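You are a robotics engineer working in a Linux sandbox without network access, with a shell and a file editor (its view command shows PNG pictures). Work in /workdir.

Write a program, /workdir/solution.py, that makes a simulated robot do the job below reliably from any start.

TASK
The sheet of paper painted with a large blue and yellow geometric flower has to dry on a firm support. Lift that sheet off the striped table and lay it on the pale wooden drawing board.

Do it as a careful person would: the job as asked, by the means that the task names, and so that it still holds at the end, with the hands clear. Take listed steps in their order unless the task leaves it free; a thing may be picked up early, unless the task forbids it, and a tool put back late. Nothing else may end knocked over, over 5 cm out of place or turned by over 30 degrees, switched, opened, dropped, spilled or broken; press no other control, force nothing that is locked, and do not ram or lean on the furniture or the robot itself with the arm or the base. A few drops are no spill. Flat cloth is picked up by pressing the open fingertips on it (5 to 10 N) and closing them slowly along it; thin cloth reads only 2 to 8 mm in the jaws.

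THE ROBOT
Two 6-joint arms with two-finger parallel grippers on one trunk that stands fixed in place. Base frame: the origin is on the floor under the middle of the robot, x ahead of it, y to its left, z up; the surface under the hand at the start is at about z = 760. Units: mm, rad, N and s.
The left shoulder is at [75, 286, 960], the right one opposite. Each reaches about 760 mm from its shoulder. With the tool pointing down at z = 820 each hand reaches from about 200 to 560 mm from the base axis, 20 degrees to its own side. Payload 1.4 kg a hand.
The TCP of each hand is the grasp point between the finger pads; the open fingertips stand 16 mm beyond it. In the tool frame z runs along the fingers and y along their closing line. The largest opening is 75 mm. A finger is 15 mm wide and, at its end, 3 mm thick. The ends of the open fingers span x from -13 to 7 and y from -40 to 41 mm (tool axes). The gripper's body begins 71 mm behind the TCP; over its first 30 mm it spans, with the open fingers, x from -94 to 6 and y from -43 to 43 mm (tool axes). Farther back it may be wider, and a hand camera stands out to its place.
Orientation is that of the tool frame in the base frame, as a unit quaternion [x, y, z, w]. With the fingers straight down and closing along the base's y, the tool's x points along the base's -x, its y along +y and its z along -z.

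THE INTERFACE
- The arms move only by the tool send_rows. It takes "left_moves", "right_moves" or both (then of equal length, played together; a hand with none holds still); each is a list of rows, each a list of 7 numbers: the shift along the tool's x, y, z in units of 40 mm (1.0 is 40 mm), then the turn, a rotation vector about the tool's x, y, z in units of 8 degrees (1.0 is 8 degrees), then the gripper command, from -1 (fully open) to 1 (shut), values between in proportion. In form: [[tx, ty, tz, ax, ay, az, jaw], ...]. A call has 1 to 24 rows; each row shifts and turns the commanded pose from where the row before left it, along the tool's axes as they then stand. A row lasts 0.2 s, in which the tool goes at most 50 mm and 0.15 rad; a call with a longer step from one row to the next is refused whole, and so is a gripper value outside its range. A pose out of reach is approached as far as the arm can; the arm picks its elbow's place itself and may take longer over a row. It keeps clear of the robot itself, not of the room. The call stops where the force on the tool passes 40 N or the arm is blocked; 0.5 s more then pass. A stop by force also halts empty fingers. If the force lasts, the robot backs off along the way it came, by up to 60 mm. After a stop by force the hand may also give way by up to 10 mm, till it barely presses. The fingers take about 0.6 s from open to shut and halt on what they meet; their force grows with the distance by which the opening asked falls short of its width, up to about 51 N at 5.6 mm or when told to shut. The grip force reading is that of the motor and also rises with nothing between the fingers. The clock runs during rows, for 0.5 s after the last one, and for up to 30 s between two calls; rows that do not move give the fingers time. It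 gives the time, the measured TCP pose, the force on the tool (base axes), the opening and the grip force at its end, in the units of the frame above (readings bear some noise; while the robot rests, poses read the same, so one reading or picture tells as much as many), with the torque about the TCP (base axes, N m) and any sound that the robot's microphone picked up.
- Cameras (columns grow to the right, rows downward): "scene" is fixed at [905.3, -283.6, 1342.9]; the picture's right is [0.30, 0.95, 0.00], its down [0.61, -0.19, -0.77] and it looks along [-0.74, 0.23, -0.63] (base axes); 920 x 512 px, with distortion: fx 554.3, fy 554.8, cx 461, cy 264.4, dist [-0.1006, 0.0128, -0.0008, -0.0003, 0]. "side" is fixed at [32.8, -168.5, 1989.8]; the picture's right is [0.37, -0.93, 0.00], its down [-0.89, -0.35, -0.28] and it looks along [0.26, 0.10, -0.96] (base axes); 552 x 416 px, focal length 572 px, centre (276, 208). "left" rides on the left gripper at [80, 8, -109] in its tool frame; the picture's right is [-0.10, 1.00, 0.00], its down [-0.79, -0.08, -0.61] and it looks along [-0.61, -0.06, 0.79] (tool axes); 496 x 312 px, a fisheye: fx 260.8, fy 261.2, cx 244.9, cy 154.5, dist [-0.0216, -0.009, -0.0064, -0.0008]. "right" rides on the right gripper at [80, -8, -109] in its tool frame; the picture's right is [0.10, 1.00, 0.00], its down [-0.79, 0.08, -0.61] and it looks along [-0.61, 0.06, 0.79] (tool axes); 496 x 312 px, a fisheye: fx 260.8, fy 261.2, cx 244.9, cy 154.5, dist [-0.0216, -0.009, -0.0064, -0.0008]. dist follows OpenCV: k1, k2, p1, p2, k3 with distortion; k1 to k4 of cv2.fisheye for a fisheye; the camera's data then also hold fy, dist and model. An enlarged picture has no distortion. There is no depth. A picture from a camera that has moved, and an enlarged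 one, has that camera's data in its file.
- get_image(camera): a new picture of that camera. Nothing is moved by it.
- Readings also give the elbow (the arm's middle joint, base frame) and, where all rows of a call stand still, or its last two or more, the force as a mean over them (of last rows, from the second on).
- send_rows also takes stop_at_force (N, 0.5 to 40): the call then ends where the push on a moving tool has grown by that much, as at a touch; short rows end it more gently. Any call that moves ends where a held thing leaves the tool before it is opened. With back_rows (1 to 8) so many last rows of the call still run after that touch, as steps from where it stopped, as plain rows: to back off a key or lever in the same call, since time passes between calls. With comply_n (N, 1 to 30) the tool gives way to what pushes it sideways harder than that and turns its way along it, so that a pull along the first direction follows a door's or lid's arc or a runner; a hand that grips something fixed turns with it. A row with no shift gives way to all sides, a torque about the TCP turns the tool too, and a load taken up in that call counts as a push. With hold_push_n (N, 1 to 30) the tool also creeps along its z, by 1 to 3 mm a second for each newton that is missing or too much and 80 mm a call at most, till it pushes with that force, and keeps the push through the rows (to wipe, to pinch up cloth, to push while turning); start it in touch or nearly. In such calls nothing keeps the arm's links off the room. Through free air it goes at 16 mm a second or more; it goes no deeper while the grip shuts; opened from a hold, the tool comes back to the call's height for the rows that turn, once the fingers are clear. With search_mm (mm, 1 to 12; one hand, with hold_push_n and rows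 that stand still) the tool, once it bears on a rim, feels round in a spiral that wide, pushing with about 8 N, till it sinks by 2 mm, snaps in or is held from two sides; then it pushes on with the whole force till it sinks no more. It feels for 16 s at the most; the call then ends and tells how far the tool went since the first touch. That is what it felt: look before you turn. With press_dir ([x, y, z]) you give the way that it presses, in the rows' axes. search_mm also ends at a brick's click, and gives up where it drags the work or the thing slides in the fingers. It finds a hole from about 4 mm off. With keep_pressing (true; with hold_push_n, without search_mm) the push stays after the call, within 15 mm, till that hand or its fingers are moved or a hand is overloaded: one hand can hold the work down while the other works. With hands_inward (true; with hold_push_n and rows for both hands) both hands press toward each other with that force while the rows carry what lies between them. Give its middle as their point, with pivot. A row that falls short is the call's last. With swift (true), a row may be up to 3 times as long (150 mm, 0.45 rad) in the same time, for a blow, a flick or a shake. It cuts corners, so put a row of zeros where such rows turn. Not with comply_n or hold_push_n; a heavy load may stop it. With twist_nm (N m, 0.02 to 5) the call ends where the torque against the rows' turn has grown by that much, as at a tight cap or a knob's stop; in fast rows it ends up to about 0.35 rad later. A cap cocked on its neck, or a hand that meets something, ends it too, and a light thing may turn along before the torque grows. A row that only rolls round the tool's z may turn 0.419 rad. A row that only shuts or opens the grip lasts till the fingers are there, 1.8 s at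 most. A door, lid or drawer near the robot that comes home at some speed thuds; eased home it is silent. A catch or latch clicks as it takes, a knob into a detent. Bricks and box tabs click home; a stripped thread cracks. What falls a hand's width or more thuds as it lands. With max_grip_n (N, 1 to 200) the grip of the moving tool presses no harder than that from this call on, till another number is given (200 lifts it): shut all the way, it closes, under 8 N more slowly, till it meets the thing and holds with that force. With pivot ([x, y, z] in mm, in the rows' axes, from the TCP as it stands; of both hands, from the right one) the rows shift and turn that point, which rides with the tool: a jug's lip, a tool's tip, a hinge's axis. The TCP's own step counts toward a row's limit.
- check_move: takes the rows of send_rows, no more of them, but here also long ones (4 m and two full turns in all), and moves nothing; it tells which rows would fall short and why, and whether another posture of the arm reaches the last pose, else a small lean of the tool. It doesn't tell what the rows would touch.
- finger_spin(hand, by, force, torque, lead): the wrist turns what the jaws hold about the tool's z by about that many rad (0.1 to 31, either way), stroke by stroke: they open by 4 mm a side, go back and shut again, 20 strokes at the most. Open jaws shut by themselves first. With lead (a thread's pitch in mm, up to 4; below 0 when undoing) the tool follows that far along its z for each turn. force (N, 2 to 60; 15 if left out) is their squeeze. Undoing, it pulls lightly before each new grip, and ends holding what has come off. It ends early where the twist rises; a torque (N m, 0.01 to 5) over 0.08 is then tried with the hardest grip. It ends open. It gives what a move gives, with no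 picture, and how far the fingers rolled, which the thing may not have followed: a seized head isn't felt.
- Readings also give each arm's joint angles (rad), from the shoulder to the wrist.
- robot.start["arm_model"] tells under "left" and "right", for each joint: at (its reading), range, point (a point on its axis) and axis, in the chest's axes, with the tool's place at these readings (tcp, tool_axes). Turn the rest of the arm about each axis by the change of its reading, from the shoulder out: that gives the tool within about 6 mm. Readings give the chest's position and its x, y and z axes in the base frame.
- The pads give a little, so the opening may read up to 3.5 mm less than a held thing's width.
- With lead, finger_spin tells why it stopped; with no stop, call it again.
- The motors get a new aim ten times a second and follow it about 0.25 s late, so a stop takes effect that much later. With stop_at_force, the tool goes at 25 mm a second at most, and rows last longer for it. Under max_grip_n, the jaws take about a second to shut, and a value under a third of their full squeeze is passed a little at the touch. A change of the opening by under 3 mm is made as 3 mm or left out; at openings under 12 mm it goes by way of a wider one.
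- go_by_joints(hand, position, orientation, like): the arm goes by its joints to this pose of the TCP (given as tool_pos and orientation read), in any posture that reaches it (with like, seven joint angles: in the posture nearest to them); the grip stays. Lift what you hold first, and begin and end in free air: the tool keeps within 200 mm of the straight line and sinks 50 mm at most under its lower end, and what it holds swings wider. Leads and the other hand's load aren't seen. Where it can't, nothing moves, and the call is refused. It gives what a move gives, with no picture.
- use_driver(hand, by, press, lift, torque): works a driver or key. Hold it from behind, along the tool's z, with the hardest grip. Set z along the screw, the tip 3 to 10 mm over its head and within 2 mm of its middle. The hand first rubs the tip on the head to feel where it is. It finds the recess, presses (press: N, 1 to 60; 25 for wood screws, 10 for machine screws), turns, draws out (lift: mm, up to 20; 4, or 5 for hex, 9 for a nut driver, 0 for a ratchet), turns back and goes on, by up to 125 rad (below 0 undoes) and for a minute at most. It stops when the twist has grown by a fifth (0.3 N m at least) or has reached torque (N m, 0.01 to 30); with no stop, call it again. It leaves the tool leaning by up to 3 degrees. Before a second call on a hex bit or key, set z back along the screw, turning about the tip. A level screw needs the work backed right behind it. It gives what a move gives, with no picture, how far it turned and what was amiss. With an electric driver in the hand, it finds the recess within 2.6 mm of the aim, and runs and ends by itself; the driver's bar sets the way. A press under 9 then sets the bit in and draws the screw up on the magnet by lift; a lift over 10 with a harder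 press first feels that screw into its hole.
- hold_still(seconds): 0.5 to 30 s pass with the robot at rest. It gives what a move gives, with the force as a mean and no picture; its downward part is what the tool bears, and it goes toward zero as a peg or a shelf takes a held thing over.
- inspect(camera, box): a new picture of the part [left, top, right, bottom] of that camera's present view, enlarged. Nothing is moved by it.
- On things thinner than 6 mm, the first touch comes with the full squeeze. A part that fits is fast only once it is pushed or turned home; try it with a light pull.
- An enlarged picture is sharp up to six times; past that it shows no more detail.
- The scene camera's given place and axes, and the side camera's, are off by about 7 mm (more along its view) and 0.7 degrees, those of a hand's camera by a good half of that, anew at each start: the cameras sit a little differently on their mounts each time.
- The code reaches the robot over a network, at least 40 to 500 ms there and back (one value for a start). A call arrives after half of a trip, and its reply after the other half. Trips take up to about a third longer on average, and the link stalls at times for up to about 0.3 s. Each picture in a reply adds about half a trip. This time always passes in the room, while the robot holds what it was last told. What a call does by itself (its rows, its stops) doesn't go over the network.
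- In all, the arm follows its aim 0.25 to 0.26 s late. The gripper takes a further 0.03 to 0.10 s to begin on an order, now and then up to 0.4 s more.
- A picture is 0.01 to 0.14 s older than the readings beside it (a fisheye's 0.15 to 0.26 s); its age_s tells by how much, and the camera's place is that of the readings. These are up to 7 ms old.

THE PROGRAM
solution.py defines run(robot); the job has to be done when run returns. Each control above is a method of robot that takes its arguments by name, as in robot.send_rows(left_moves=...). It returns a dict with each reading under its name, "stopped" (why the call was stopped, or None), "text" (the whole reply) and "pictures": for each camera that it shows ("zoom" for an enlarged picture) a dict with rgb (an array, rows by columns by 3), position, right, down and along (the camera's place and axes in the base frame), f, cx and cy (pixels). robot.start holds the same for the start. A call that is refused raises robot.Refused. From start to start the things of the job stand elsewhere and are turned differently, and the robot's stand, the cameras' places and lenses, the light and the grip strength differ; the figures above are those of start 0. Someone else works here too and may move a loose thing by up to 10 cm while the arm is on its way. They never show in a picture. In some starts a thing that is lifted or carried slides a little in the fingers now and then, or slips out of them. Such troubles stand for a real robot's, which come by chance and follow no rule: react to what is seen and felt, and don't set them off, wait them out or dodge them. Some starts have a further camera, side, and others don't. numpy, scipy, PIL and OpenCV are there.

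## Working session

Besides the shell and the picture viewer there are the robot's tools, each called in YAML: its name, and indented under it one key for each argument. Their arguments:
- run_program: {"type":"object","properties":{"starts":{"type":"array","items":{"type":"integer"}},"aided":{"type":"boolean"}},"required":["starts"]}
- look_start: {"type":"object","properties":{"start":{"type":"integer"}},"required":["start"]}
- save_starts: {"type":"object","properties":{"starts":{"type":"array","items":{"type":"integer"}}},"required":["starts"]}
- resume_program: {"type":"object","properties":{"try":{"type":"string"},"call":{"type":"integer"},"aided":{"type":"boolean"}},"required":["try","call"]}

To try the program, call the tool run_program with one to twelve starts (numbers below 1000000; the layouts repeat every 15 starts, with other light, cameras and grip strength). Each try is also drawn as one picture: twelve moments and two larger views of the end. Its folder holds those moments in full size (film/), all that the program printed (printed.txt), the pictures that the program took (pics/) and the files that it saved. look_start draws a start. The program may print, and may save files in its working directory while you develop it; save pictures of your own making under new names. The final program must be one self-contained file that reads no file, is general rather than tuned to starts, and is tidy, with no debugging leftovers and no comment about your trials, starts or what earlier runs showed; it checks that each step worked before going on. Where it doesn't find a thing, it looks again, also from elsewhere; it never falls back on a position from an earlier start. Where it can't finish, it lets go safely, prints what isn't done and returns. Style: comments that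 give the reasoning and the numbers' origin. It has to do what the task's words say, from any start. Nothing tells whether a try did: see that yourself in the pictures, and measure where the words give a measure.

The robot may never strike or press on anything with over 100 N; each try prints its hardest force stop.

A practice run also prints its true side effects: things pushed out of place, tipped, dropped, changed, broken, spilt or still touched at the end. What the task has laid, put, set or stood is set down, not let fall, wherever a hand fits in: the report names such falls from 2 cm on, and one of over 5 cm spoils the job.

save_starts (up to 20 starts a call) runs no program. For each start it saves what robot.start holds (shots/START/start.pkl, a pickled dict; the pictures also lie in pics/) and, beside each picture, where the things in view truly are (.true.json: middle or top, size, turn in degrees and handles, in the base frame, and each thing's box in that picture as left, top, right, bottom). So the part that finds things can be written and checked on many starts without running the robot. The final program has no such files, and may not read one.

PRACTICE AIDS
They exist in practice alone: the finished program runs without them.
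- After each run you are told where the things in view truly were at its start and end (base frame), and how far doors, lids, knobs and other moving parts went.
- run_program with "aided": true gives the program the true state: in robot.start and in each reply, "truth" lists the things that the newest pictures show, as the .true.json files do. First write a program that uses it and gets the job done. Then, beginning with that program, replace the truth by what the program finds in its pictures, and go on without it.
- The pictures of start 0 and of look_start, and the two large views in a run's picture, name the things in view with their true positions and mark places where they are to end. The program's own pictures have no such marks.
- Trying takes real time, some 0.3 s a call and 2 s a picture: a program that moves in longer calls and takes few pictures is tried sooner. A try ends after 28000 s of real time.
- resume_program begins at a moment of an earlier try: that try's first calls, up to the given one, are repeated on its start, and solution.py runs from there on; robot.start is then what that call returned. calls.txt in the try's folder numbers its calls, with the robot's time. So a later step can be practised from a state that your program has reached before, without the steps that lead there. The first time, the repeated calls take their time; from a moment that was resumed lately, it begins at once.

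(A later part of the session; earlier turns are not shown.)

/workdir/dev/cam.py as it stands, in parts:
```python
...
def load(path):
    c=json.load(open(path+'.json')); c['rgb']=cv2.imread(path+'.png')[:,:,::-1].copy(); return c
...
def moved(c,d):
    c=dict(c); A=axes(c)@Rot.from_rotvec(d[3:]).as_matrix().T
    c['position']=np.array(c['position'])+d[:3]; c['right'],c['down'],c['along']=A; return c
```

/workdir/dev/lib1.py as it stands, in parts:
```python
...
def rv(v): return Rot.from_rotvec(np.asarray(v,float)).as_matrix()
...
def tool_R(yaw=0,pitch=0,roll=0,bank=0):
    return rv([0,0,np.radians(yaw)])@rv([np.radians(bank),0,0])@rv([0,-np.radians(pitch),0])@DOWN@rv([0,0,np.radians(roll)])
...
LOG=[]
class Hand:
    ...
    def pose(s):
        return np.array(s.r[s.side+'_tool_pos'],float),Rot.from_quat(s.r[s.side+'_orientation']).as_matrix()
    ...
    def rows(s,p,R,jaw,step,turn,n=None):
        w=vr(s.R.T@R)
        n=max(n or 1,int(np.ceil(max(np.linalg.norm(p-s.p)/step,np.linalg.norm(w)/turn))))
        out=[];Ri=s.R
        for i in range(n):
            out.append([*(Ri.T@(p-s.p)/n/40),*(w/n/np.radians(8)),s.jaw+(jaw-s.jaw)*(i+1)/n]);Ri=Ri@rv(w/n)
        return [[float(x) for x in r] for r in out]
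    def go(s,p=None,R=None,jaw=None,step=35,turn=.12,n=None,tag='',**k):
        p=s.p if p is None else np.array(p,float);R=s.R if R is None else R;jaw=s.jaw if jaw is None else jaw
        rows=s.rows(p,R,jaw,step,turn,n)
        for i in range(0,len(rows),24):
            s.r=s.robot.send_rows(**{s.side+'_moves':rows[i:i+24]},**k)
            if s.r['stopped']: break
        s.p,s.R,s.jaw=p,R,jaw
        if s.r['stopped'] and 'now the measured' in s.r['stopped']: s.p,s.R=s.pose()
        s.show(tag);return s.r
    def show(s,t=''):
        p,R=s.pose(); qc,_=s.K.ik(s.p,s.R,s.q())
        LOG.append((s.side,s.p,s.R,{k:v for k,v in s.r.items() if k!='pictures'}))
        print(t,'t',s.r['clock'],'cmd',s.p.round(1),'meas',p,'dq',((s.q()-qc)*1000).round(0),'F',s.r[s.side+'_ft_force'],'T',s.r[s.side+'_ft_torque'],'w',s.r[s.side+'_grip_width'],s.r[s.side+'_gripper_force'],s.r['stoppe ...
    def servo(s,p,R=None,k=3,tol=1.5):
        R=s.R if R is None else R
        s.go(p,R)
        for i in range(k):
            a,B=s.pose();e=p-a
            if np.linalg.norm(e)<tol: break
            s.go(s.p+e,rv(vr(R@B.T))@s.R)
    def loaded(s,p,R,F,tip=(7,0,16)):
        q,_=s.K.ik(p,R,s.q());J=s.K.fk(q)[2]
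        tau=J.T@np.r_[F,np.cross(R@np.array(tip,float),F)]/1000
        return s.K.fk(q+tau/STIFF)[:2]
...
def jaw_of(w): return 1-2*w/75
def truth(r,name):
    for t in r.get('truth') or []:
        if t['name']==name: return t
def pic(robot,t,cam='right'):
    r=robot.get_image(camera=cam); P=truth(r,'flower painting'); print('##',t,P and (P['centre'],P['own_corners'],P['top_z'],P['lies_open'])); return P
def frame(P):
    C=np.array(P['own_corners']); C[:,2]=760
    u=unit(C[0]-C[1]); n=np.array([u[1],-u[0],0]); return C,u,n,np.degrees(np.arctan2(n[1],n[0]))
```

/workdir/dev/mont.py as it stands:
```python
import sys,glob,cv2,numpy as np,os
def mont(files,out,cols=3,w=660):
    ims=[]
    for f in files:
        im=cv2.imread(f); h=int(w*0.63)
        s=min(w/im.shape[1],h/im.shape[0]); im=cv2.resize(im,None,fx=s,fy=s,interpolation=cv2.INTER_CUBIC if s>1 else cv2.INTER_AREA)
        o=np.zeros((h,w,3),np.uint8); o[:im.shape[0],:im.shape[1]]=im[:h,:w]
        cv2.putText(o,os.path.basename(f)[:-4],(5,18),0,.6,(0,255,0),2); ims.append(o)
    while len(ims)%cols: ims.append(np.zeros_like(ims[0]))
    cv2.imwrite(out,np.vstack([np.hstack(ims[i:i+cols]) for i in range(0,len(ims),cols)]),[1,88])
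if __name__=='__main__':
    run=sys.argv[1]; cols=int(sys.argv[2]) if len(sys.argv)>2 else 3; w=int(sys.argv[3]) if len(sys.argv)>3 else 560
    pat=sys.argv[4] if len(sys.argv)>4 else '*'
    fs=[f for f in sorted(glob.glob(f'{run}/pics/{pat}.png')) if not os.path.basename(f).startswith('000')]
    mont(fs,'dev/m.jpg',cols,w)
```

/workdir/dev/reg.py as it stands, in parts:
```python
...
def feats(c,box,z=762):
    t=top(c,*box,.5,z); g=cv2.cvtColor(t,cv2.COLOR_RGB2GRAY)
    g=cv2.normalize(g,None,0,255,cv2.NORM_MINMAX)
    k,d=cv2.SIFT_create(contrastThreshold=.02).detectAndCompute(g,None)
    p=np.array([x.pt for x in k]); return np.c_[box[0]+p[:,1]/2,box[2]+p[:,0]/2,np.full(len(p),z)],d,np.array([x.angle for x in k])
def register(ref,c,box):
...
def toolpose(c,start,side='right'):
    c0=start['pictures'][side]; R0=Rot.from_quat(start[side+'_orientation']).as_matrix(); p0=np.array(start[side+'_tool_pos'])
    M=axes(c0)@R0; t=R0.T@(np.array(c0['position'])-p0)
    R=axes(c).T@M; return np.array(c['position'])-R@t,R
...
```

run_program:
  starts: [7]
  aided: true

```text
start 7: the program ran to its end; ended at 33 s after 28 calls; force stops 0; side effects: none; picture: runs/006_start7/film.png
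truly, at the start (base frame, mm): flower painting middle [543.0, -70.0, 761.0], its own corners [[464.0, 12.0, 762.0], [475.0, -156.0, 763.0], [620.0, -150.0, 762.0], [614.0, 15.0, 762.0]], 0% lying open; drawing board middle [306.0, 122.0, 763.0], turned 88.0 degrees; paper towel middle [470.0, -245.0, 760.0], its own corners [[417.0, -164.0, 761.0], [390.0, -301.0, 760.0], [523.0, -327.0, 760.0], [549.0, -189.0, 761.0]], 0% lying open; mixing flap middle [490.0, -315.0, 772.0], turned to 180.0 degrees (shut 0.0, open 180.0); bronze pan middle [561.0, -225.0, 767.0], turned -90.0 degrees; copper pan middle [561.0, -241.0, 767.0], turned -90.0 degrees; deep gold pan middle [561.0, -257.0, 767.0], turned -90.0 degrees; olive pan middle [583.0, -225.0, 767.0], turned -90.0 degrees; pearl pink pan middle [561.0, -273.0, 767.0], turned -90.0 degrees; sap green pan middle [583.0, -241.0, 767.0], turned -90.0 degrees; pale gold pan middle [561.0, -289.0, 767.0], turned -90.0 degrees; forest green pan middle [583.0, -257.0, 767.0], turned -90.0 degrees; indigo pan middle [583.0, -273.0, 767.0], turned -90.0 degrees; bright gold pan middle [561.0, -305.0, 767.0], turned -90.0 degrees; black pan middle [612.0, -225.0, 767.0], turned -90.0 degrees; viridian pan middle [583.0, -289.0, 767.0], turned -90.0 degrees
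truly, at the end (base frame, mm): flower painting middle [543.0, -70.0, 761.0], its own corners [[464.0, 12.0, 762.0], [475.0, -156.0, 763.0], [620.0, -150.0, 762.0], [614.0, 15.0, 762.0]], 0% lying open; drawing board middle [306.0, 122.0, 763.0], turned 88.0 degrees; paper towel middle [470.0, -245.0, 760.0], its own corners [[417.0, -164.0, 761.0], [390.0, -301.0, 760.0], [523.0, -327.0, 760.0], [549.0, -189.0, 761.0]], 0% lying open; kneaded eraser middle [664.0, 108.0, 766.0]; bronze pan middle [561.0, -225.0, 767.0], turned -90.0 degrees; rinsing jar middle [695.0, -89.0, 820.0], turned -86.0 degrees; copper pan middle [561.0, -241.0, 767.0], turned -90.0 degrees; olive pan middle [583.0, -225.0, 767.0], turned -90.0 degrees; deep gold pan middle [561.0, -257.0, 767.0], turned -90.0 degrees; sap green pan middle [583.0, -241.0, 767.0], turned -90.0 degrees; mixing flap middle [490.0, -315.0, 772.0], turned to 180.0 degrees (shut 0.0, open 180.0); pearl pink pan middle [561.0, -273.0, 767.0], turned -90.0 degrees; fine brush middle [650.0, -172.0, 763.0], turned -170.0 degrees; forest green pan middle [583.0, -257.0, 767.0], turned -90.0 degrees; black pan middle [612.0, -225.0, 767.0], turned -90.0 degrees; pale gold pan middle [561.0, -289.0, 767.0], turned -90.0 degrees
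truly, parts that move: mixing flap turns from 0 (shut) to 180 (open) degrees: 180 at the start, 180 to 180 on the way, 180 at the end
1.7 -107.4  920.7] dq [  -0.   97. -727. 1432. -217. 1756.] F [-3.5, -4.8, -1.3] T [0.0, 0.08, -0.03] w 67.8 0.0 
 t 10.4 cmd [ 460.7 -134.7  800.4] meas [ 331.9 -107.5  920.7] dq [  -0. -179. -774. 1755. -215. 1756.] F [-3.0, -4.7, -0.9] T [-0.03, 0.08, -0.02] w 35.8 0.2 
 t 14.1 cmd [ 589.4 -161.9  680. ] meas [299.1 -99.1 789.2] dq [1111. -871.  905.    8. 1655. 1394.] F [-15.6, -1.0, 21.9] T [-0.09, 0.46, 0.01] w 35.5 0.2 
 t 15.2 cmd [ 751.  -197.5  691.2] meas [299.1 -99.1 789.2] dq [ 1181. -1350.  2292. -1187.  1714.  1394.] F [-15.8, -0.1, 21.2] T [-0.08, 0.52, 0.07] w 35.5 0.1 
## above ([543.0, -70.0, 761.0], [[464.0, 12.0, 762.0], [475.0, -156.0, 763.0], [620.0, -150.0, 762.0], [614.0, 15.0, 762.0]], 763.0, 0.0)
s=-14 t 18.8 cmd [ 443.9 -141.6  764.3] meas [365.  -56.6 880. ] dq [ 229. -136. -754. 1437.  100. 1309.] F [-6.3, -6.5, -0.2] T [-0.05, -0.14, 0.08] w 35.8 0.0 
## -14 ([543.0, -70.0, 761.0], [[464.0, 12.0, 762.0], [475.0, -156.0, 763.0], [620.0, -150.0, 762.0], [614.0, 15.0, 762.0]], 763.0, 0.0)
s=-7 t 21.1 cmd [ 464.2 -132.6  777.9] meas [365.3 -56.6 880.4] dq [ 238. -141. -712. 1473.  106. 1324.] F [-4.0, -3.2, 0.3] T [0.01, -0.15, 0.05] w 35.8 0.1 
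## -7 ([543.0, -70.0, 761.0], [[464.0, 12.0, 762.0], [475.0, -156.0, 763.0], [620.0, -150.0, 762.0], [614.0, 15.0, 762.0]], 763.0, 0.0)
s=0 t 23.9 cmd [ 470.9 -131.2  777.6] meas [373.1 -59.3 879. ] dq [ 229. -148. -687. 1440.  110. 1322.] F [-2.4, -2.6, 0.1] T [-0.04, 0.03, -0.09] w 35.8 0.1 
## 0 ([543.0, -70.0, 761.0], [[464.0, 12.0, 762.0], [475.0, -156.0, 763.0], [620.0, -150.0, 762.0], [614.0, 15.0, 762.0]], 763.0, 0.0)
s=6 t 26.8 cmd [ 476.7 -130.1  777.4] meas [374.5 -61.2 878.7] dq [ 228. -156. -663. 1425.  112. 1313.] F [-3.5, -2.7, 0.7] T [0.01, -0.19, 0.03] w 36.2 0.7 
## 6 ([543.0, -70.0, 761.0], [[464.0, 12.0, 762.0], [475.0, -156.0, 763.0], [620.0, -150.0, 762.0], [614.0, 15.0, 762.0]], 763.0, 0.0)
s=12 t 29.6 cmd [ 482.4 -129.   777.1] meas [374.6 -61.2 878.7] dq [ 235. -167. -638. 1411.  117. 1317.] F [-4.4, -2.6, 0.9] T [0.03, -0.17, 0.02] w 36.2 0.7 
## 12 ([543.0, -70.0, 761.0], [[464.0, 12.0, 762.0], [475.0, -156.0, 763.0], [620.0, -150.0, 762.0], [614.0, 15.0, 762.0]], 763.0, 0.0)
 t 31.8 cmd [ 488.1 -129.   811.4] meas [374.7 -61.2 878.7] dq [ 234.  -64. -632. 1328.   94. 1324.] F [-3.8, -2.0, -0.2] T [0.01, -0.2, 0.04] w 36.2 0.2 
## up ([543.0, -70.0, 761.0], [[464.0, 12.0, 762.0], [475.0, -156.0, 763.0], [620.0, -150.0, 762.0], [614.0, 15.0, 762.0]], 763.0, 0.0)
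```

```bash
cd /workdir; cut -c1-220 runs/006_start7/printed.txt | head -8; python3 - <<'E'
import pickle
L=pickle.load(open('runs/006_start7/log.pkl','rb'))
print(L[4][3]['text']); print(L[4][3].keys())
E
```

```text
 t 2.9 cmd [510.8 -19.8 857.5] meas [499.4  -6.1 875. ] dq [-12. -92.  98.   6.  -2.  30.] F [-4.8, 4.8, -0.3] T [-0.02, 0.11, 0.1] w 49.9 0.1 
 t 4.0 cmd [510.8 -19.8 791.5] meas [502.7  -8.4 873.5] dq [ -12. -149.  -51.  195.   -2.   28.] F [-1.0, 0.9, 2.1] T [0.0, 0.05, 0.01] w 49.9 0.0 
 t 5.1 cmd [518.9 -31.2 709.4] meas [502.6  -8.3 873.5] dq [ -23. -372.   56.  309.   -5.   58.] F [0.8, 0.8, 1.8] T [-0.05, 0.06, 0.0] w 49.9 0.1 
B t 7.2 cmd [480.9   0.9 736.7] meas [458.8  20.7 880.9] dq [ -14. -277.  -65.  374.   -9.   46.] F [-4.7, 3.2, -2.5] T [-0.09, -0.02, -0.08] w 49.9 0.1 
 t 8.7 cmd [ 460.7 -134.7  876.4] meas [ 331.7 -107.4  920.7] dq [  -0.   97. -727. 1432. -217. 1756.] F [-3.5, -4.8, -1.3] T [0.0, 0.08, -0.03] w 67.8 0.0 
 t 10.4 cmd [ 460.7 -134.7  800.4] meas [ 331.9 -107.5  920.7] dq [  -0. -179. -774. 1755. -215. 1756.] F [-3.0, -4.7, -0.9] T [-0.03, 0.08, -0.02] w 35.8 0.2 
 t 14.1 cmd [ 589.4 -161.9  680. ] meas [299.1 -99.1 789.2] dq [1111. -871.  905.    8. 1655. 1394.] F [-15.6, -1.0, 21.9] T [-0.09, 0.46, 0.01] w 35.5 0.2 
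 t 15.2 cmd [ 751.  -197.5  691.2] meas [299.1 -99.1 789.2] dq [ 1181. -1350.  2292. -1187.  1714.  1394.] F [-15.8, -0.1, 21.2] T [-0.08, 0.52, 0.07] w 35.5 0.1 
clock: 8.7
left_tool_pos: [460.0, 23.8, 881.2]
left_orientation: [0.187, 0.974, -0.02, 0.126]
left_ft_force: [0.8, -0.3, -1.9]
left_ft_torque: [-0.03, -0.02, -0.04]
left_grip_width: 49.9
left_gripper_force: 0.1
left_joint angles: [0.607, 0.843, 0.0, 1.012, 1.04, 1.635, 0.22]
left_elbow: [238.1, 176.1, 1136.1]
right_tool_pos: [331.7, -107.4, 920.7]
right_orientation: [-0.076, 0.996, -0.028, 0.034]
right_ft_force: [-3.5, -4.8, -1.3]
right_ft_torque: [0.0, 0.08, -0.03]
right_grip_width: 67.8
right_gripper_force: 0.0
right_joint angles: [0.6, 0.375, 0.0, 1.604, 1.131, 1.653, 0.447]
right_elbow: [156.1, -233.9, 1206.1]
right hand out of reach, approached as far as the arm can: row 3 (row 3: the arm would meet the other arm; short by 9.0 mm and 0.105 rad)
right joints allow a turn about the tool's z of: [1.571, 0.0]
chest position: [0.2, 0.0, 959.9]
chest axes: [[1.0, 0.0, 0.0], [0.0, 1.0, 0.0], [0.0, 0.0, 1.0]]
dict_keys(['stopped', 'text', 'clock', 'left_tool_pos', 'left_orientation', 'left_ft_force', 'left_ft_torque', 'left_grip_width', 'left_gripper_force', 'left_joint angles', 'left_elbow', 'right_tool_pos', 'right_orientation', 'right_ft_force', 'right_ft_torque', 'right_grip_width', 'right_gripper_force', 'right_joint angles', 'right_elbow', 'right hand out of reach, approached as far as the arm can', "right joints allow a turn about the tool's z of", 'chest position', 'chest axes', 'truth'])
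```

View /workdir/runs/006_start7/film.png

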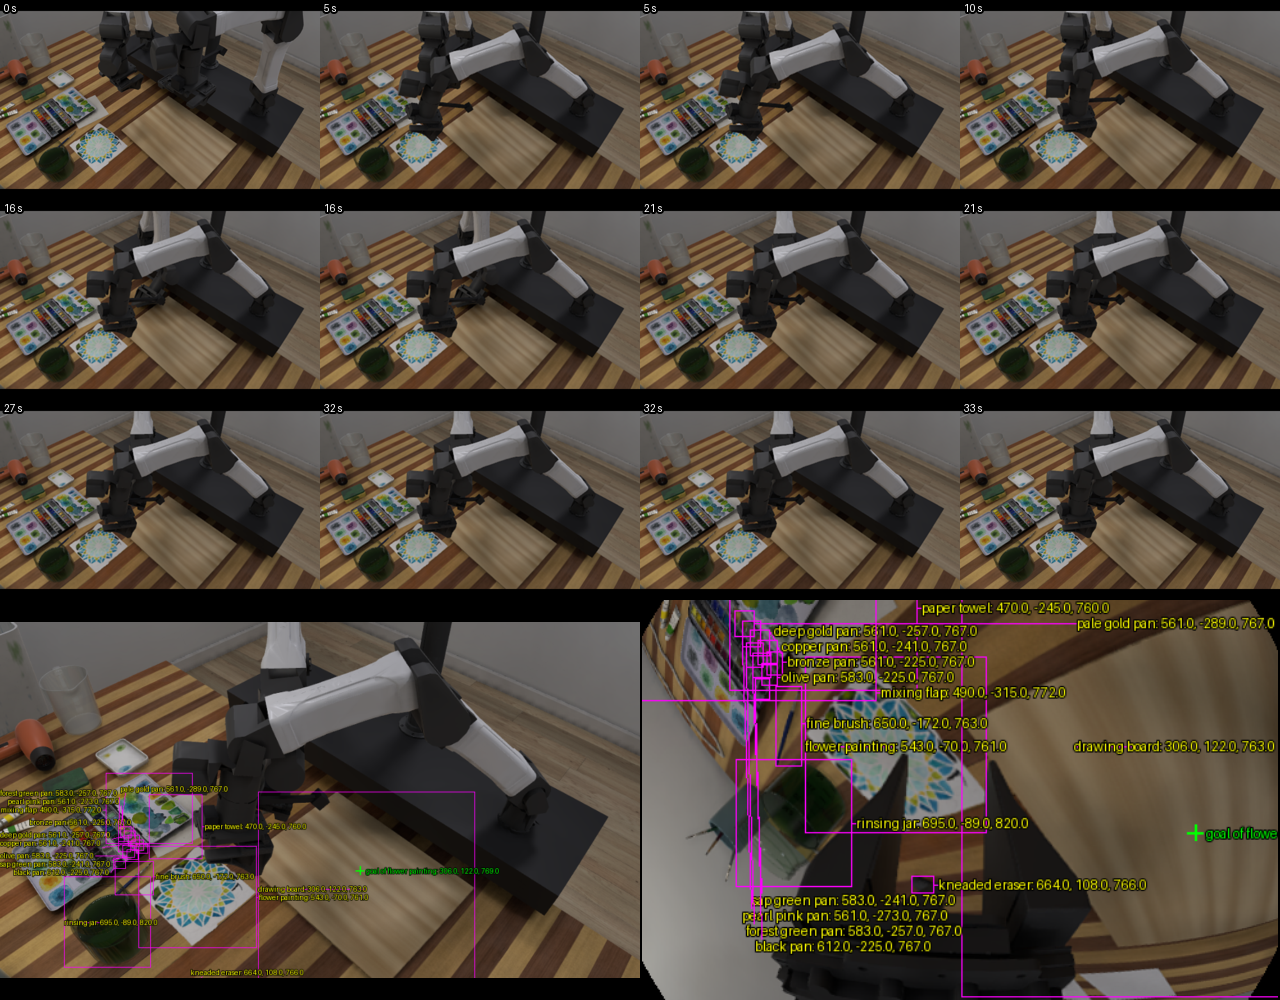

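```bash
cd /workdir; python3 - <<'E'
s=open('dev/lib1.py').read()
s=s.replace("""            if s.r['stopped']: break
""","""            short=[v for a,v in s.r.items() if 'out of reach' in a]
            if short: print('SHORT',short); s.show(); raise RuntimeError('short')
            if s.r['stopped']: break
""")
s=s.replace("""    def show(s""","""    def check(s,p,R):
        r=s.robot.check_move(**{s.side+'_moves':s.rows(np.array(p,float),R,s.jaw,1e9,1e9)}); return r['text']
    def joints(s,p,R):
        s.r=s.robot.go_by_joints(hand=s.side,position=[float(x) for x in p],orientation=[float(x) for x in Rot.from_matrix(R).as_quat()]); s.p,s.R=np.array(p,float),R; s.show('J')
    def show(s""")
open('dev/lib1.py','w').write(s)
E
cat > dev/e5.py <<'E'
def run(robot):
    A=Hand(robot,'right'); B=Hand(robot,'left')
    C,u,n,yaw=frame(truth(robot.start,'flower painting'))
    w=36; T=np.array([2,w/2+3,16.])
    e=C[1]+u*22
    d=rv([0,0,np.radians(8)])@n
    RA=tool_R(yaw+8,50,-90); at=lambda g,R:g-R@T
    print(A.check(at(e-d*14+[0,0,90],RA),RA))
    A.go(at(e-d*14+[0,0,90],RA),RA,jaw=jaw_of(w)); A.servo(at(e-d*14+[0,0,14],RA),k=2)
    best=None
    for nn,uu,y,p in ((45,35,-35,25),(75,35,-35,30),(75,25,-45,35),(110,25,-45,35),(110,20,-60,40)):
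        gB=C[0]+n*nn-u*uu; RB=tool_R(y,p,0); pB=gB-RB@np.array([7,0,16.])
        t=B.check(pB,RB); print(nn,uu,y,p,t)
    gB=C[0]+n*100-u*30; RB=tool_R(-45,35,0); pB=gB-RB@np.array([7,0,16.])
    B.go(pB+[0,0,80],RB,jaw=jaw_of(50)); B.servo(pB+[0,0,14],k=1)
    B.go(*B.loaded(pB+[0,0,2],RB,np.array([0,0,-9.])),n=6,tag='B')
    def look(t): 
        pic(robot,t); robot.inspect(camera='right',box=[190,90,350,190])
    look('above')
    for s in (-14,-7,0,6,12):
        A.go(*A.loaded(at(e+d*s,RA),RA,np.array([0,0,-4.])+d*(3 if s>-14 else 0),T),n=4,tag='s=%d'%s)
        look(s)
    A.go(at(e+d*14+[0,0,25],RA),RA,n=6); look('up')
    pickle.dump(LOG,open('log.pkl','wb'))
E
cat dev/lib1.py dev/e5.py > solution.py
```

```text
(no output)
```

run_program:
  starts: [7]
  aided: true

```text
start 7: the program ran to its end; ended at 37 s after 33 calls; force stops 3, the hardest at 40 N; side effects: none; picture: runs/007_start7/film.png
truly, at the start (base frame, mm): flower painting middle [543.0, -70.0, 761.0], its own corners [[464.0, 12.0, 762.0], [475.0, -156.0, 763.0], [620.0, -150.0, 762.0], [614.0, 15.0, 762.0]], 0% lying open; drawing board middle [306.0, 122.0, 763.0], turned 88.0 degrees; paper towel middle [470.0, -245.0, 760.0], its own corners [[417.0, -164.0, 761.0], [390.0, -301.0, 760.0], [523.0, -327.0, 760.0], [549.0, -189.0, 761.0]], 0% lying open; mixing flap middle [490.0, -315.0, 772.0], turned to 180.0 degrees (shut 0.0, open 180.0); bronze pan middle [561.0, -225.0, 767.0], turned -90.0 degrees; copper pan middle [561.0, -241.0, 767.0], turned -90.0 degrees; deep gold pan middle [561.0, -257.0, 767.0], turned -90.0 degrees; olive pan middle [583.0, -225.0, 767.0], turned -90.0 degrees; pearl pink pan middle [561.0, -273.0, 767.0], turned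 -90.0 degrees; sap green pan middle [583.0, -241.0, 767.0], turned -90.0 degrees; pale gold pan middle [561.0, -289.0, 767.0], turned -90.0 degrees; forest green pan middle [583.0, -257.0, 767.0], turned -90.0 degrees; indigo pan middle [583.0, -273.0, 767.0], turned -90.0 degrees; bright gold pan middle [561.0, -305.0, 767.0], turned -90.0 degrees; black pan middle [612.0, -225.0, 767.0], turned -90.0 degrees; viridian pan middle [583.0, -289.0, 767.0], turned -90.0 degrees
truly, at the end (base frame, mm): flower painting middle [546.0, -70.0, 761.0], its own corners [[466.0, 11.0, 762.0], [479.0, -158.0, 763.0], [623.0, -150.0, 762.0], [616.0, 15.0, 762.0]], 0% lying open; drawing board middle [306.0, 122.0, 763.0], turned 88.0 degrees; paper towel middle [470.0, -245.0, 760.0], its own corners [[417.0, -164.0, 761.0], [390.0, -301.0, 760.0], [523.0, -327.0, 760.0], [549.0, -189.0, 761.0]], 0% lying open; bronze pan middle [561.0, -225.0, 767.0], turned -90.0 degrees; copper pan middle [561.0, -241.0, 767.0], turned -90.0 degrees; olive pan middle [583.0, -225.0, 767.0], turned -90.0 degrees; deep gold pan middle [561.0, -257.0, 767.0], turned -90.0 degrees; sap green pan middle [583.0, -241.0, 767.0], turned -90.0 degrees; black pan middle [612.0, -225.0, 767.0], turned -90.0 degrees; forest green pan middle [583.0, -257.0, 767.0], turned -90.0 degrees; pearl pink pan middle [561.0, -273.0, 767.0], turned -90.0 degrees; rinsing jar middle [695.0, -89.0, 820.0], turned -86.0 degrees; kneaded eraser middle [664.0, 108.0, 766.0]; empty pan middle [612.0, -241.0, 767.0], turned -90.0 degrees; indigo pan middle [583.0, -273.0, 767.0], turned -90.0 degrees; fine brush middle [650.0, -172.0, 763.0], turned -170.0 degrees
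truly, parts that move: mixing flap turns from 0 (shut) to 180 (open) degrees: 180 at the start, 180 to 180 on the way, 180 at the end

B t 17.5 cmd [523.6  16.4 724.7] meas [555.6  -5.4 777.7] dq [  0. -70. -36. -53. -13.   6.] F [-2.0, 0.0, 10.5] T [-0.12, 0.2, 0.0] w 50.2 0.0 
## above ([543.0, -70.0, 761.0], [[464.0, 12.0, 762.0], [475.0, -157.0, 763.0], [620.0, -150.0, 762.0], [614.0, 15.0, 762.0]], 763.0, 0.0)
s=-14 t 20.4 cmd [ 443.9 -141.6  764.3] meas [ 457.7 -134.5  794. ] dq [  7. -54.  -4. -36.  34. -11.] F [-8.0, -1.9, 14.8] T [-0.01, 0.34, 0.07] w 34.6 0.1 
## -14 ([543.0, -70.0, 761.0], [[464.0, 12.0, 762.0], [475.0, -157.0, 763.0], [620.0, -150.0, 762.0], [614.0, 15.0, 762.0]], 763.0, 0.0)
s=-7 t 23.3 cmd [ 464.2 -132.6  777.9] meas [ 459.2 -134.8  794.6] dq [ 22. -54.  28.   9.  57.  -1.] F [-16.2, -1.3, 16.0] T [-0.12, 0.59, 0.04] w 34.9 0.1 
## -7 ([543.0, -70.0, 761.0], [[464.0, 12.0, 762.0], [475.0, -157.0, 763.0], [620.0, -150.0, 762.0], [614.0, 15.0, 762.0]], 763.0, 0.0)
s=0 t 26.2 cmd [ 460.4 -134.7  796.6] meas [ 460.4 -134.7  796.6] dq [-0.  1.  0. -0.  1.  0.] F [-1.6, -0.2, 1.1] T [-0.09, 0.09, -0.02] w 34.9 0.0 stopped in row 4 (right hand): the force on the tool passed its limit at 40 N (the readings are from after the stop); the commanded pose is now the measured one
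## 0 ([544.0, -71.0, 761.0], [[466.0, 12.0, 762.0], [475.0, -157.0, 763.0], [619.0, -152.0, 762.0], [616.0, 13.0, 762.0]], 763.0, 0.0)
s=6 t 29.2 cmd [ 461.7 -134.7  796.4] meas [ 461.7 -134.7  796.4] dq [-1.  1.  0. -0. -0. -1.] F [-2.5, 1.4, 2.5] T [-0.11, 0.03, -0.08] w 34.9 0.1 stopped in row 4 (right hand): the force on the tool passed its limit at 40 N (the readings are from after the stop); the commanded pose is now the measured one
## 6 ([544.0, -71.0, 761.0], [[466.0, 12.0, 762.0], [475.0, -157.0, 763.0], [619.0, -152.0, 762.0], [616.0, 13.0, 762.0]], 763.0, 0.0)
s=12 t 32.1 cmd [ 464.6 -132.4  796.5] meas [ 464.6 -132.4  796.5] dq [-1. -0.  0.  0. -0. -1.] F [-0.6, 1.4, 1.2] T [-0.02, -0.03, -0.04] w 34.9 0.1 stopped in row 4 (right hand): the force on the tool passed its limit at 40 N (the readings are from after the stop); the commanded pose is now the measured one
## 12 ([544.0, -71.0, 761.0], [[466.0, 12.0, 762.0], [475.0, -157.0, 763.0], [619.0, -152.0, 762.0], [616.0, 13.0, 762.0]], 763.0, 0.0)
 t 35.4 cmd [ 488.1 -129.   811.4] meas [ 485.3 -130.3  805.2] dq [ -4.  12.  12. -18. -11.  -1.] F [-2.9, -0.8, -2.9] T [0.04, -0.11, -0.11] w 34.9 0.1 
## up ([546.0, -70.0, 761.0], [[466.0, 11.0, 762.0], [479.0, -158.0, 763.0], [623.0, -150.0, 762.0], [616.0, 15.0, 762.0]], 763.0, 0.0)
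```

```bash
cd /workdir; cut -c1-260 runs/007_start7/printed.txt | head -16; python3 dev/mont.py runs/007_start7 4 480
```

```text
every row is in reach
 t 5.2 cmd [ 460.7 -134.7  876.4] meas [ 461.4 -133.1  879.8] dq [ 4. -4. -4.  0.  6.  5.] F [0.7, 1.2, 1.3] T [-0.02, 0.03, -0.04] w 34.9 0.1 
 t 6.7 cmd [ 460.7 -134.7  800.4] meas [ 461.9 -132.4  805.3] dq [ 6. -8. -3. -3.  8.  5.] F [-1.2, 0.5, 3.2] T [-0.04, 0.06, -0.06] w 34.9 0.1 
 t 7.7 cmd [ 459.4 -137.   795.4] meas [ 460.8 -135.   799.5] dq [ 2. -7. -5.  3.  5.  5.] F [-1.9, -0.3, 2.3] T [-0.01, 0.0, -0.03] w 34.9 0.0 
45 35 -35 25 every row is in reach
75 35 -35 30 every row is in reach
75 25 -45 35 every row is in reach
110 25 -45 35 every row is in reach
110 20 -60 40 every row is in reach
 t 12.9 cmd [563.3  -9.  857.1] meas [561.2  -7.8 861.7] dq [  0. -16.  11.   6.   2.   7.] F [-4.8, 2.2, 0.7] T [0.03, 0.1, 0.06] w 50.2 0.1 
 t 14.2 cmd [563.3  -9.  791.1] meas [565.5 -10.8 799.5] dq [  0.  -9. -11.   8.   4.   7.] F [3.6, -2.2, 1.4] T [0.07, 0.1, 0.09] w 50.2 0.1 
 t 15.4 cmd [561.1  -7.1 782.7] meas [562.   -9.5 789. ] dq [  1. -10.  -1.  -1.  -1.   6.] F [-10.5, 4.7, 1.6] T [-0.03, -0.07, 0.09] w 50.2 0.1 
B t 17.5 cmd [523.6  16.4 724.7] meas [555.6  -5.4 777.7] dq [  0. -70. -36. -53. -13.   6.] F [-2.0, 0.0, 10.5] T [-0.12, 0.2, 0.0] w 50.2 0.0 
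## above ([543.0, -70.0, 761.0], [[464.0, 12.0, 762.0], [475.0, -157.0, 763.0], [620.0, -150.0, 762.0], [614.0, 15.0, 762.0]], 763.0, 0.0)
s=-14 t 20.4 cmd [ 443.9 -141.6  764.3] meas [ 457.7 -134.5  794. ] dq [  7. -54.  -4. -36.  34. -11.] F [-8.0, -1.9, 14.8] T [-0.01, 0.34, 0.07] w 34.6 0.1 
## -14 ([543.0, -70.0, 761.0], [[464.0, 12.0, 762.0], [475.0, -157.0, 763.0], [620.0, -150.0, 762.0], [614.0, 15.0, 762.0]], 763.0, 0.0)
```

View /workdir/dev/m.jpg

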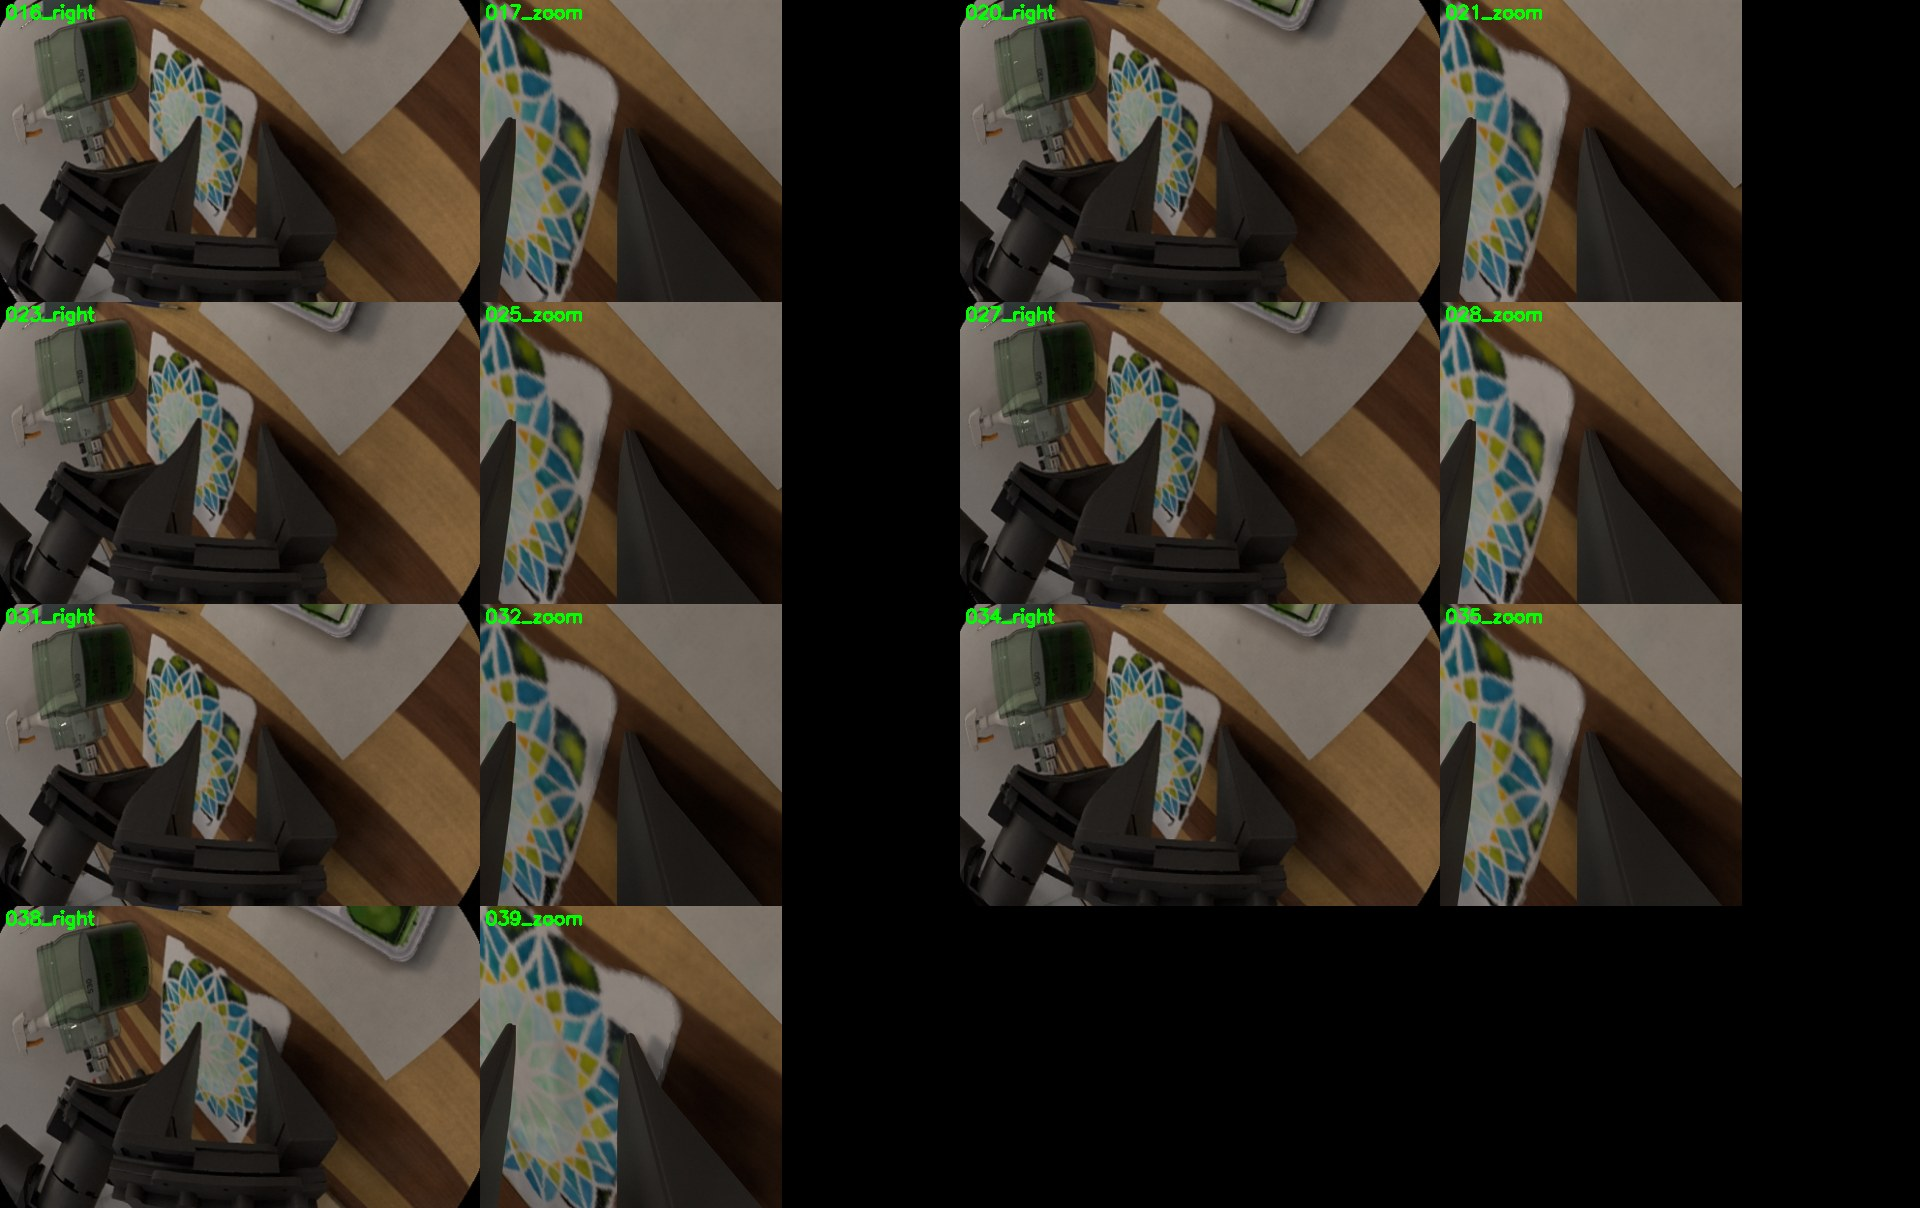

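```bash
cd /workdir; cat > dev/r2.py <<'E'
import sys,glob; sys.path.insert(0,'dev')
from reg import *
np.set_printoptions(suppress=True)
run=sys.argv[1]; st=pickle.load(open('shots/7/start.pkl','rb'))
box=(420,700,-190,50); P,d,a=feats(load('runs/002_start7/pics/006_zoom'),box,761)
P=P+[-5,5,0]
for f in sorted(glob.glob(f'{run}/pics/*right.png')):
    c=load(f[:-4])
    try: x,n,e=register((P,d,a),c,box)
    except Exception as ex: print(f,'fail'); continue
    p,R=toolpose(c,st); p2,R2=toolpose(moved(c,x),st)
    print(f[-13:],n,round(e,2),'read',p.round(1),'true',p2.round(1),'err deg',np.degrees(x[3:]).round(1),'tips',[(p2+R2@[xx,20.5,16]).round(1) for xx in (7,-3,-13)])
E
python3 dev/r2.py runs/007_start7
```

```text
000_right.png 129 0.26 read [319.1 -97.3 923.6] true [323.5 -98.2 925. ] err deg [-3.1  1.  -1.3] tips [array([316.7, -78.2, 908.3]), array([326.7, -78.4, 908.1]), array([336.7, -78.7, 908. ])]
016_right.png 166 0.3 read [ 460.3 -135.4  798.9] true [ 462.3 -142.1  788.3] err deg [-1.8  2.7 -1. ] tips [array([ 461.3, -149.9,  762.6]), array([ 459.4, -140.1,  762.4]), array([ 457.5, -130.3,  762.1])]
020_right.png 147 0.26 read [ 457.3 -134.5  793.6] true [ 460.3 -141.8  785.6] err deg [-2.1  2.5 -1.1] tips [array([ 459.6, -149.9,  760. ]), array([ 457.7, -140.1,  759.6]), array([ 455.9, -130.3,  759.3])]
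023_right.png 150 0.34 read [ 458.9 -134.5  794.4] true [ 460.6 -141.2  785.8] err deg [-2.2  2.4 -1.2] tips [array([ 459.9, -149.8,  760.2]), array([ 458.1, -140. ,  759.7]), array([ 456.4, -130.1,  759.2])]
027_right.png 159 0.32 read [ 459.8 -134.5  796. ] true [ 461.7 -141.3  786. ] err deg [-2.1  2.6 -0.3] tips [array([ 460.9, -150.4,  760.7]), array([ 459.1, -140.6,  760. ]), array([ 457.3, -130.8,  759.3])]
031_right.png 150 0.3 read [ 461.4 -134.4  796. ] true [ 463.3 -141.2  786.4] err deg [-2.3  2.7 -0.3] tips [array([ 462.3, -150.7,  761.2]), array([ 460.4, -140.9,  760.4]), array([ 458.5, -131.1,  759.6])]
034_right.png 151 0.3 read [ 464.  -132.1  796.4] true [ 466.  -138.7  786.1] err deg [-2.3  2.5 -0.3] tips [array([ 464.9, -148.2,  760.9]), array([ 463. , -138.4,  760.1]), array([ 461. , -128.6,  759.2])]
038_right.png 165 0.3 read [ 485.  -130.4  804.9] true [ 482.9 -135.4  793.5] err deg [-1.9  3.1 -1.8] tips [array([ 481.6, -143.3,  767.8]), array([ 479.8, -133.4,  767.6]), array([ 477.9, -123.6,  767.5])]
```

```bash
cd /workdir; cat > dev/e6.py <<'E'
def touch(H,step=3,maxn=10):
    for i in range(maxn):
        z=H.pose()[0][2]; H.go(H.p-[0,0,step],n=1,tag='touch')
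        if i>0 and z-H.pose()[0][2]<.45*step: break
    return H.pose()
def run(robot):
    A=Hand(robot,'right'); B=Hand(robot,'left')
    C,u,n,yaw=frame(truth(robot.start,'flower painting'))
    w=36; T=np.array([2,w/2+3,16.])
    e=C[1]+u*20+[-2,7,0]
    d=rv([0,0,np.radians(4)])@n
    RA=tool_R(yaw+4,50,-90); at=lambda g,R:g-R@T
    A.go(at(e-d*12+[0,0,90],RA),RA,jaw=jaw_of(w))
    gB=C[0]+n*75-u*35; RB=tool_R(-35,30,0); pB=gB-RB@np.array([7,0,16.])
    B.go(pB+[0,0,80],RB,jaw=jaw_of(50)); B.servo(pB+[0,0,14],k=1)
    B.go(*B.loaded(pB+[0,0,0],RB,np.array([0,0,-9.])),n=6,tag='B')
    def look(t): 
        P=truth(robot.inspect(camera='right',box=[200,85,320,165]),'flower painting'); print('##',t,P and (P['own_corners'],P['top_z']))
    for pitch in (50,25):
        RA=tool_R(yaw+4,pitch,-90)
        A.go(at(e-d*12+[0,0,35],RA),RA); A.servo(at(e-d*12+[0,0,17],RA),k=1)
        p,R=touch(A); look('touch')
        for s in (5,10,14,18):
            A.go(*A.loaded(p+d*s,R,np.array([0,0,-2.])+d*4,T),n=3,tag='s=%d'%s)
            look(s)
        A.go(p+d*20+[0,0,22],R,n=6); look('up')
        A.go(p-d*5+[0,0,30],R,n=3)
    pickle.dump(LOG,open('log.pkl','wb'))
E
cat dev/lib1.py dev/e6.py > solution.py
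```

```text
(no output)
```

run_program:
  starts: [7]
  aided: true

```text
start 7: the program ran to its end; ended at 57 s after 45 calls; force stops 0; side effects: painting is still touched; picture: runs/008_start7/film.png
truly, at the start (base frame, mm): flower painting middle [543.0, -70.0, 761.0], its own corners [[464.0, 12.0, 762.0], [475.0, -156.0, 763.0], [620.0, -150.0, 762.0], [614.0, 15.0, 762.0]], 0% lying open; drawing board middle [306.0, 122.0, 763.0], turned 88.0 degrees; paper towel middle [470.0, -245.0, 760.0], its own corners [[417.0, -164.0, 761.0], [390.0, -301.0, 760.0], [523.0, -327.0, 760.0], [549.0, -189.0, 761.0]], 0% lying open; mixing flap middle [490.0, -315.0, 772.0], turned to 180.0 degrees (shut 0.0, open 180.0); bronze pan middle [561.0, -225.0, 767.0], turned -90.0 degrees; copper pan middle [561.0, -241.0, 767.0], turned -90.0 degrees; deep gold pan middle [561.0, -257.0, 767.0], turned -90.0 degrees; olive pan middle [583.0, -225.0, 767.0], turned -90.0 degrees; pearl pink pan middle [561.0, -273.0, 767.0], turned -90.0 degrees; sap green pan middle [583.0, -241.0, 767.0], turned -90.0 degrees; pale gold pan middle [561.0, -289.0, 767.0], turned -90.0 degrees; forest green pan middle [583.0, -257.0, 767.0], turned -90.0 degrees; indigo pan middle [583.0, -273.0, 767.0], turned -90.0 degrees; bright gold pan middle [561.0, -305.0, 767.0], turned -90.0 degrees; black pan middle [612.0, -225.0, 767.0], turned -90.0 degrees; viridian pan middle [583.0, -289.0, 767.0], turned -90.0 degrees
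truly, at the end (base frame, mm): flower painting middle [548.0, -68.0, 761.0], its own corners [[475.0, 19.0, 762.0], [474.0, -150.0, 763.0], [619.0, -153.0, 762.0], [625.0, 12.0, 762.0]], 0% lying open; drawing board middle [306.0, 122.0, 763.0], turned 88.0 degrees; paper towel middle [470.0, -245.0, 760.0], its own corners [[417.0, -164.0, 761.0], [390.0, -301.0, 760.0], [523.0, -327.0, 760.0], [549.0, -189.0, 761.0]], 0% lying open; bronze pan middle [561.0, -225.0, 767.0], turned -90.0 degrees; copper pan middle [561.0, -241.0, 767.0], turned -90.0 degrees; olive pan middle [583.0, -225.0, 767.0], turned -90.0 degrees; deep gold pan middle [561.0, -257.0, 767.0], turned -90.0 degrees; sap green pan middle [583.0, -241.0, 767.0], turned -90.0 degrees; pearl pink pan middle [561.0, -273.0, 767.0], turned -90.0 degrees; forest green pan middle [583.0, -257.0, 767.0], turned -90.0 degrees; kneaded eraser middle [664.0, 108.0, 766.0]; black pan middle [612.0, -225.0, 767.0], turned -90.0 degrees; rinsing jar middle [695.0, -89.0, 820.0], turned -86.0 degrees; empty pan middle [612.0, -241.0, 767.0], turned -90.0 degrees; indigo pan middle [583.0, -273.0, 767.0], turned -90.0 degrees; pale gold pan middle [561.0, -289.0, 767.0], turned -90.0 degrees
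truly, parts that move: mixing flap turns from 0 (shut) to 180 (open) degrees: 180 at the start, 180 to 180 on the way, 180 at the end
, -0.04, 0.0] w 34.9 0.1 
touch t 38.4 cmd [ 470.9 -129.5  792.1] meas [ 471.1 -127.5  797. ] dq [ 7. -8. -5.  8.  9. -3.] F [-1.4, 0.1, 1.0] T [-0.06, 0.03, 0.02] w 34.9 0.1 
touch t 39.5 cmd [ 470.9 -129.5  789.1] meas [ 471.3 -127.5  793.8] dq [ 7. -6. -7. 11.  9. -3.] F [-1.3, -0.4, 2.0] T [-0.03, 0.0, 0.03] w 34.9 0.1 
touch t 40.6 cmd [ 470.9 -129.5  786.1] meas [ 472.5 -126.6  792. ] dq [ 7. -9. -7.  8.  9. -3.] F [-0.2, 0.8, 2.8] T [-0.06, 0.08, 0.0] w 34.9 0.1 
touch t 41.7 cmd [ 470.9 -129.5  783.1] meas [ 472.6 -126.8  789.6] dq [ 7. -9. -9. 11.  9. -3.] F [0.1, 0.6, 2.5] T [-0.05, 0.04, 0.03] w 34.9 0.1 
touch t 42.9 cmd [ 470.9 -129.5  780.1] meas [ 472.8 -126.7  787.8] dq [  7. -12. -11.  16.   9.  -3.] F [-0.2, 1.0, 3.5] T [0.01, 0.1, 0.06] w 34.9 0.0 
touch t 44.1 cmd [ 470.9 -129.5  777.1] meas [ 472.8 -126.7  787.5] dq [  7. -20. -13.  23.   9.  -3.] F [-2.1, 0.5, 4.8] T [-0.03, 0.17, 0.01] w 34.9 0.1 
## touch ([[465.0, 12.0, 762.0], [475.0, -156.0, 763.0], [620.0, -150.0, 762.0], [615.0, 15.0, 762.0]], 763.0)
s=5 t 46.3 cmd [ 497.4 -118.6  797.4] meas [ 489.7 -120.5  797.4] dq [  4. -12.  10.  29.  -2.   4.] F [-2.0, -1.5, 0.6] T [0.14, -0.1, 0.26] w 34.9 0.0 
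## 5 ([[465.0, 12.0, 762.0], [475.0, -156.0, 763.0], [620.0, -150.0, 762.0], [615.0, 15.0, 762.0]], 763.0)
s=10 t 48.3 cmd [ 502.3 -118.   797.4] meas [ 491.1 -120.9  797.3] dq [  7. -19.  18.  37.  -1.   4.] F [-6.7, -4.1, 2.2] T [0.23, -0.31, 0.2] w 34.6 0.1 
## 10 ([[467.0, 14.0, 762.0], [475.0, -155.0, 763.0], [619.0, -151.0, 762.0], [617.0, 14.0, 762.0]], 763.0)
s=14 t 50.4 cmd [ 506.3 -117.6  797.3] meas [ 494.2 -119.5  797.2] dq [  9. -17.  18.  39.   1.   3.] F [-10.0, -4.1, 4.2] T [0.3, -0.22, 0.3] w 34.9 0.1 
## 14 ([[472.0, 17.0, 762.0], [474.0, -152.0, 763.0], [619.0, -153.0, 762.0], [622.0, 13.0, 762.0]], 763.0)
s=18 t 52.5 cmd [ 510.2 -117.1  797.3] meas [ 496.3 -119.3  797.5] dq [ 10. -23.  21.  46.  -1.  -0.] F [-9.5, -3.4, 3.1] T [0.26, -0.43, 0.34] w 34.6 0.1 
## 18 ([[475.0, 19.0, 762.0], [474.0, -150.0, 763.0], [619.0, -153.0, 762.0], [625.0, 12.0, 762.0]], 763.0)
 t 55.1 cmd [ 492.6 -124.   809.5] meas [ 489.8 -123.5  801.4] dq [  4.  16.   6. -12.   0.  -5.] F [0.7, 1.6, -3.1] T [0.02, -0.01, 0.07] w 34.9 0.0 
## up ([[475.0, 19.0, 762.0], [474.0, -150.0, 763.0], [619.0, -153.0, 762.0], [625.0, 12.0, 762.0]], 763.0)
 t 57.2 cmd [ 467.8 -127.4  817.5] meas [ 466.7 -127.4  812.3] dq [-2. 15. -6.  6. -7. -2.] F [6.5, 4.8, -2.5] T [-0.04, 0.09, 0.05] w 34.9 0.0
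```

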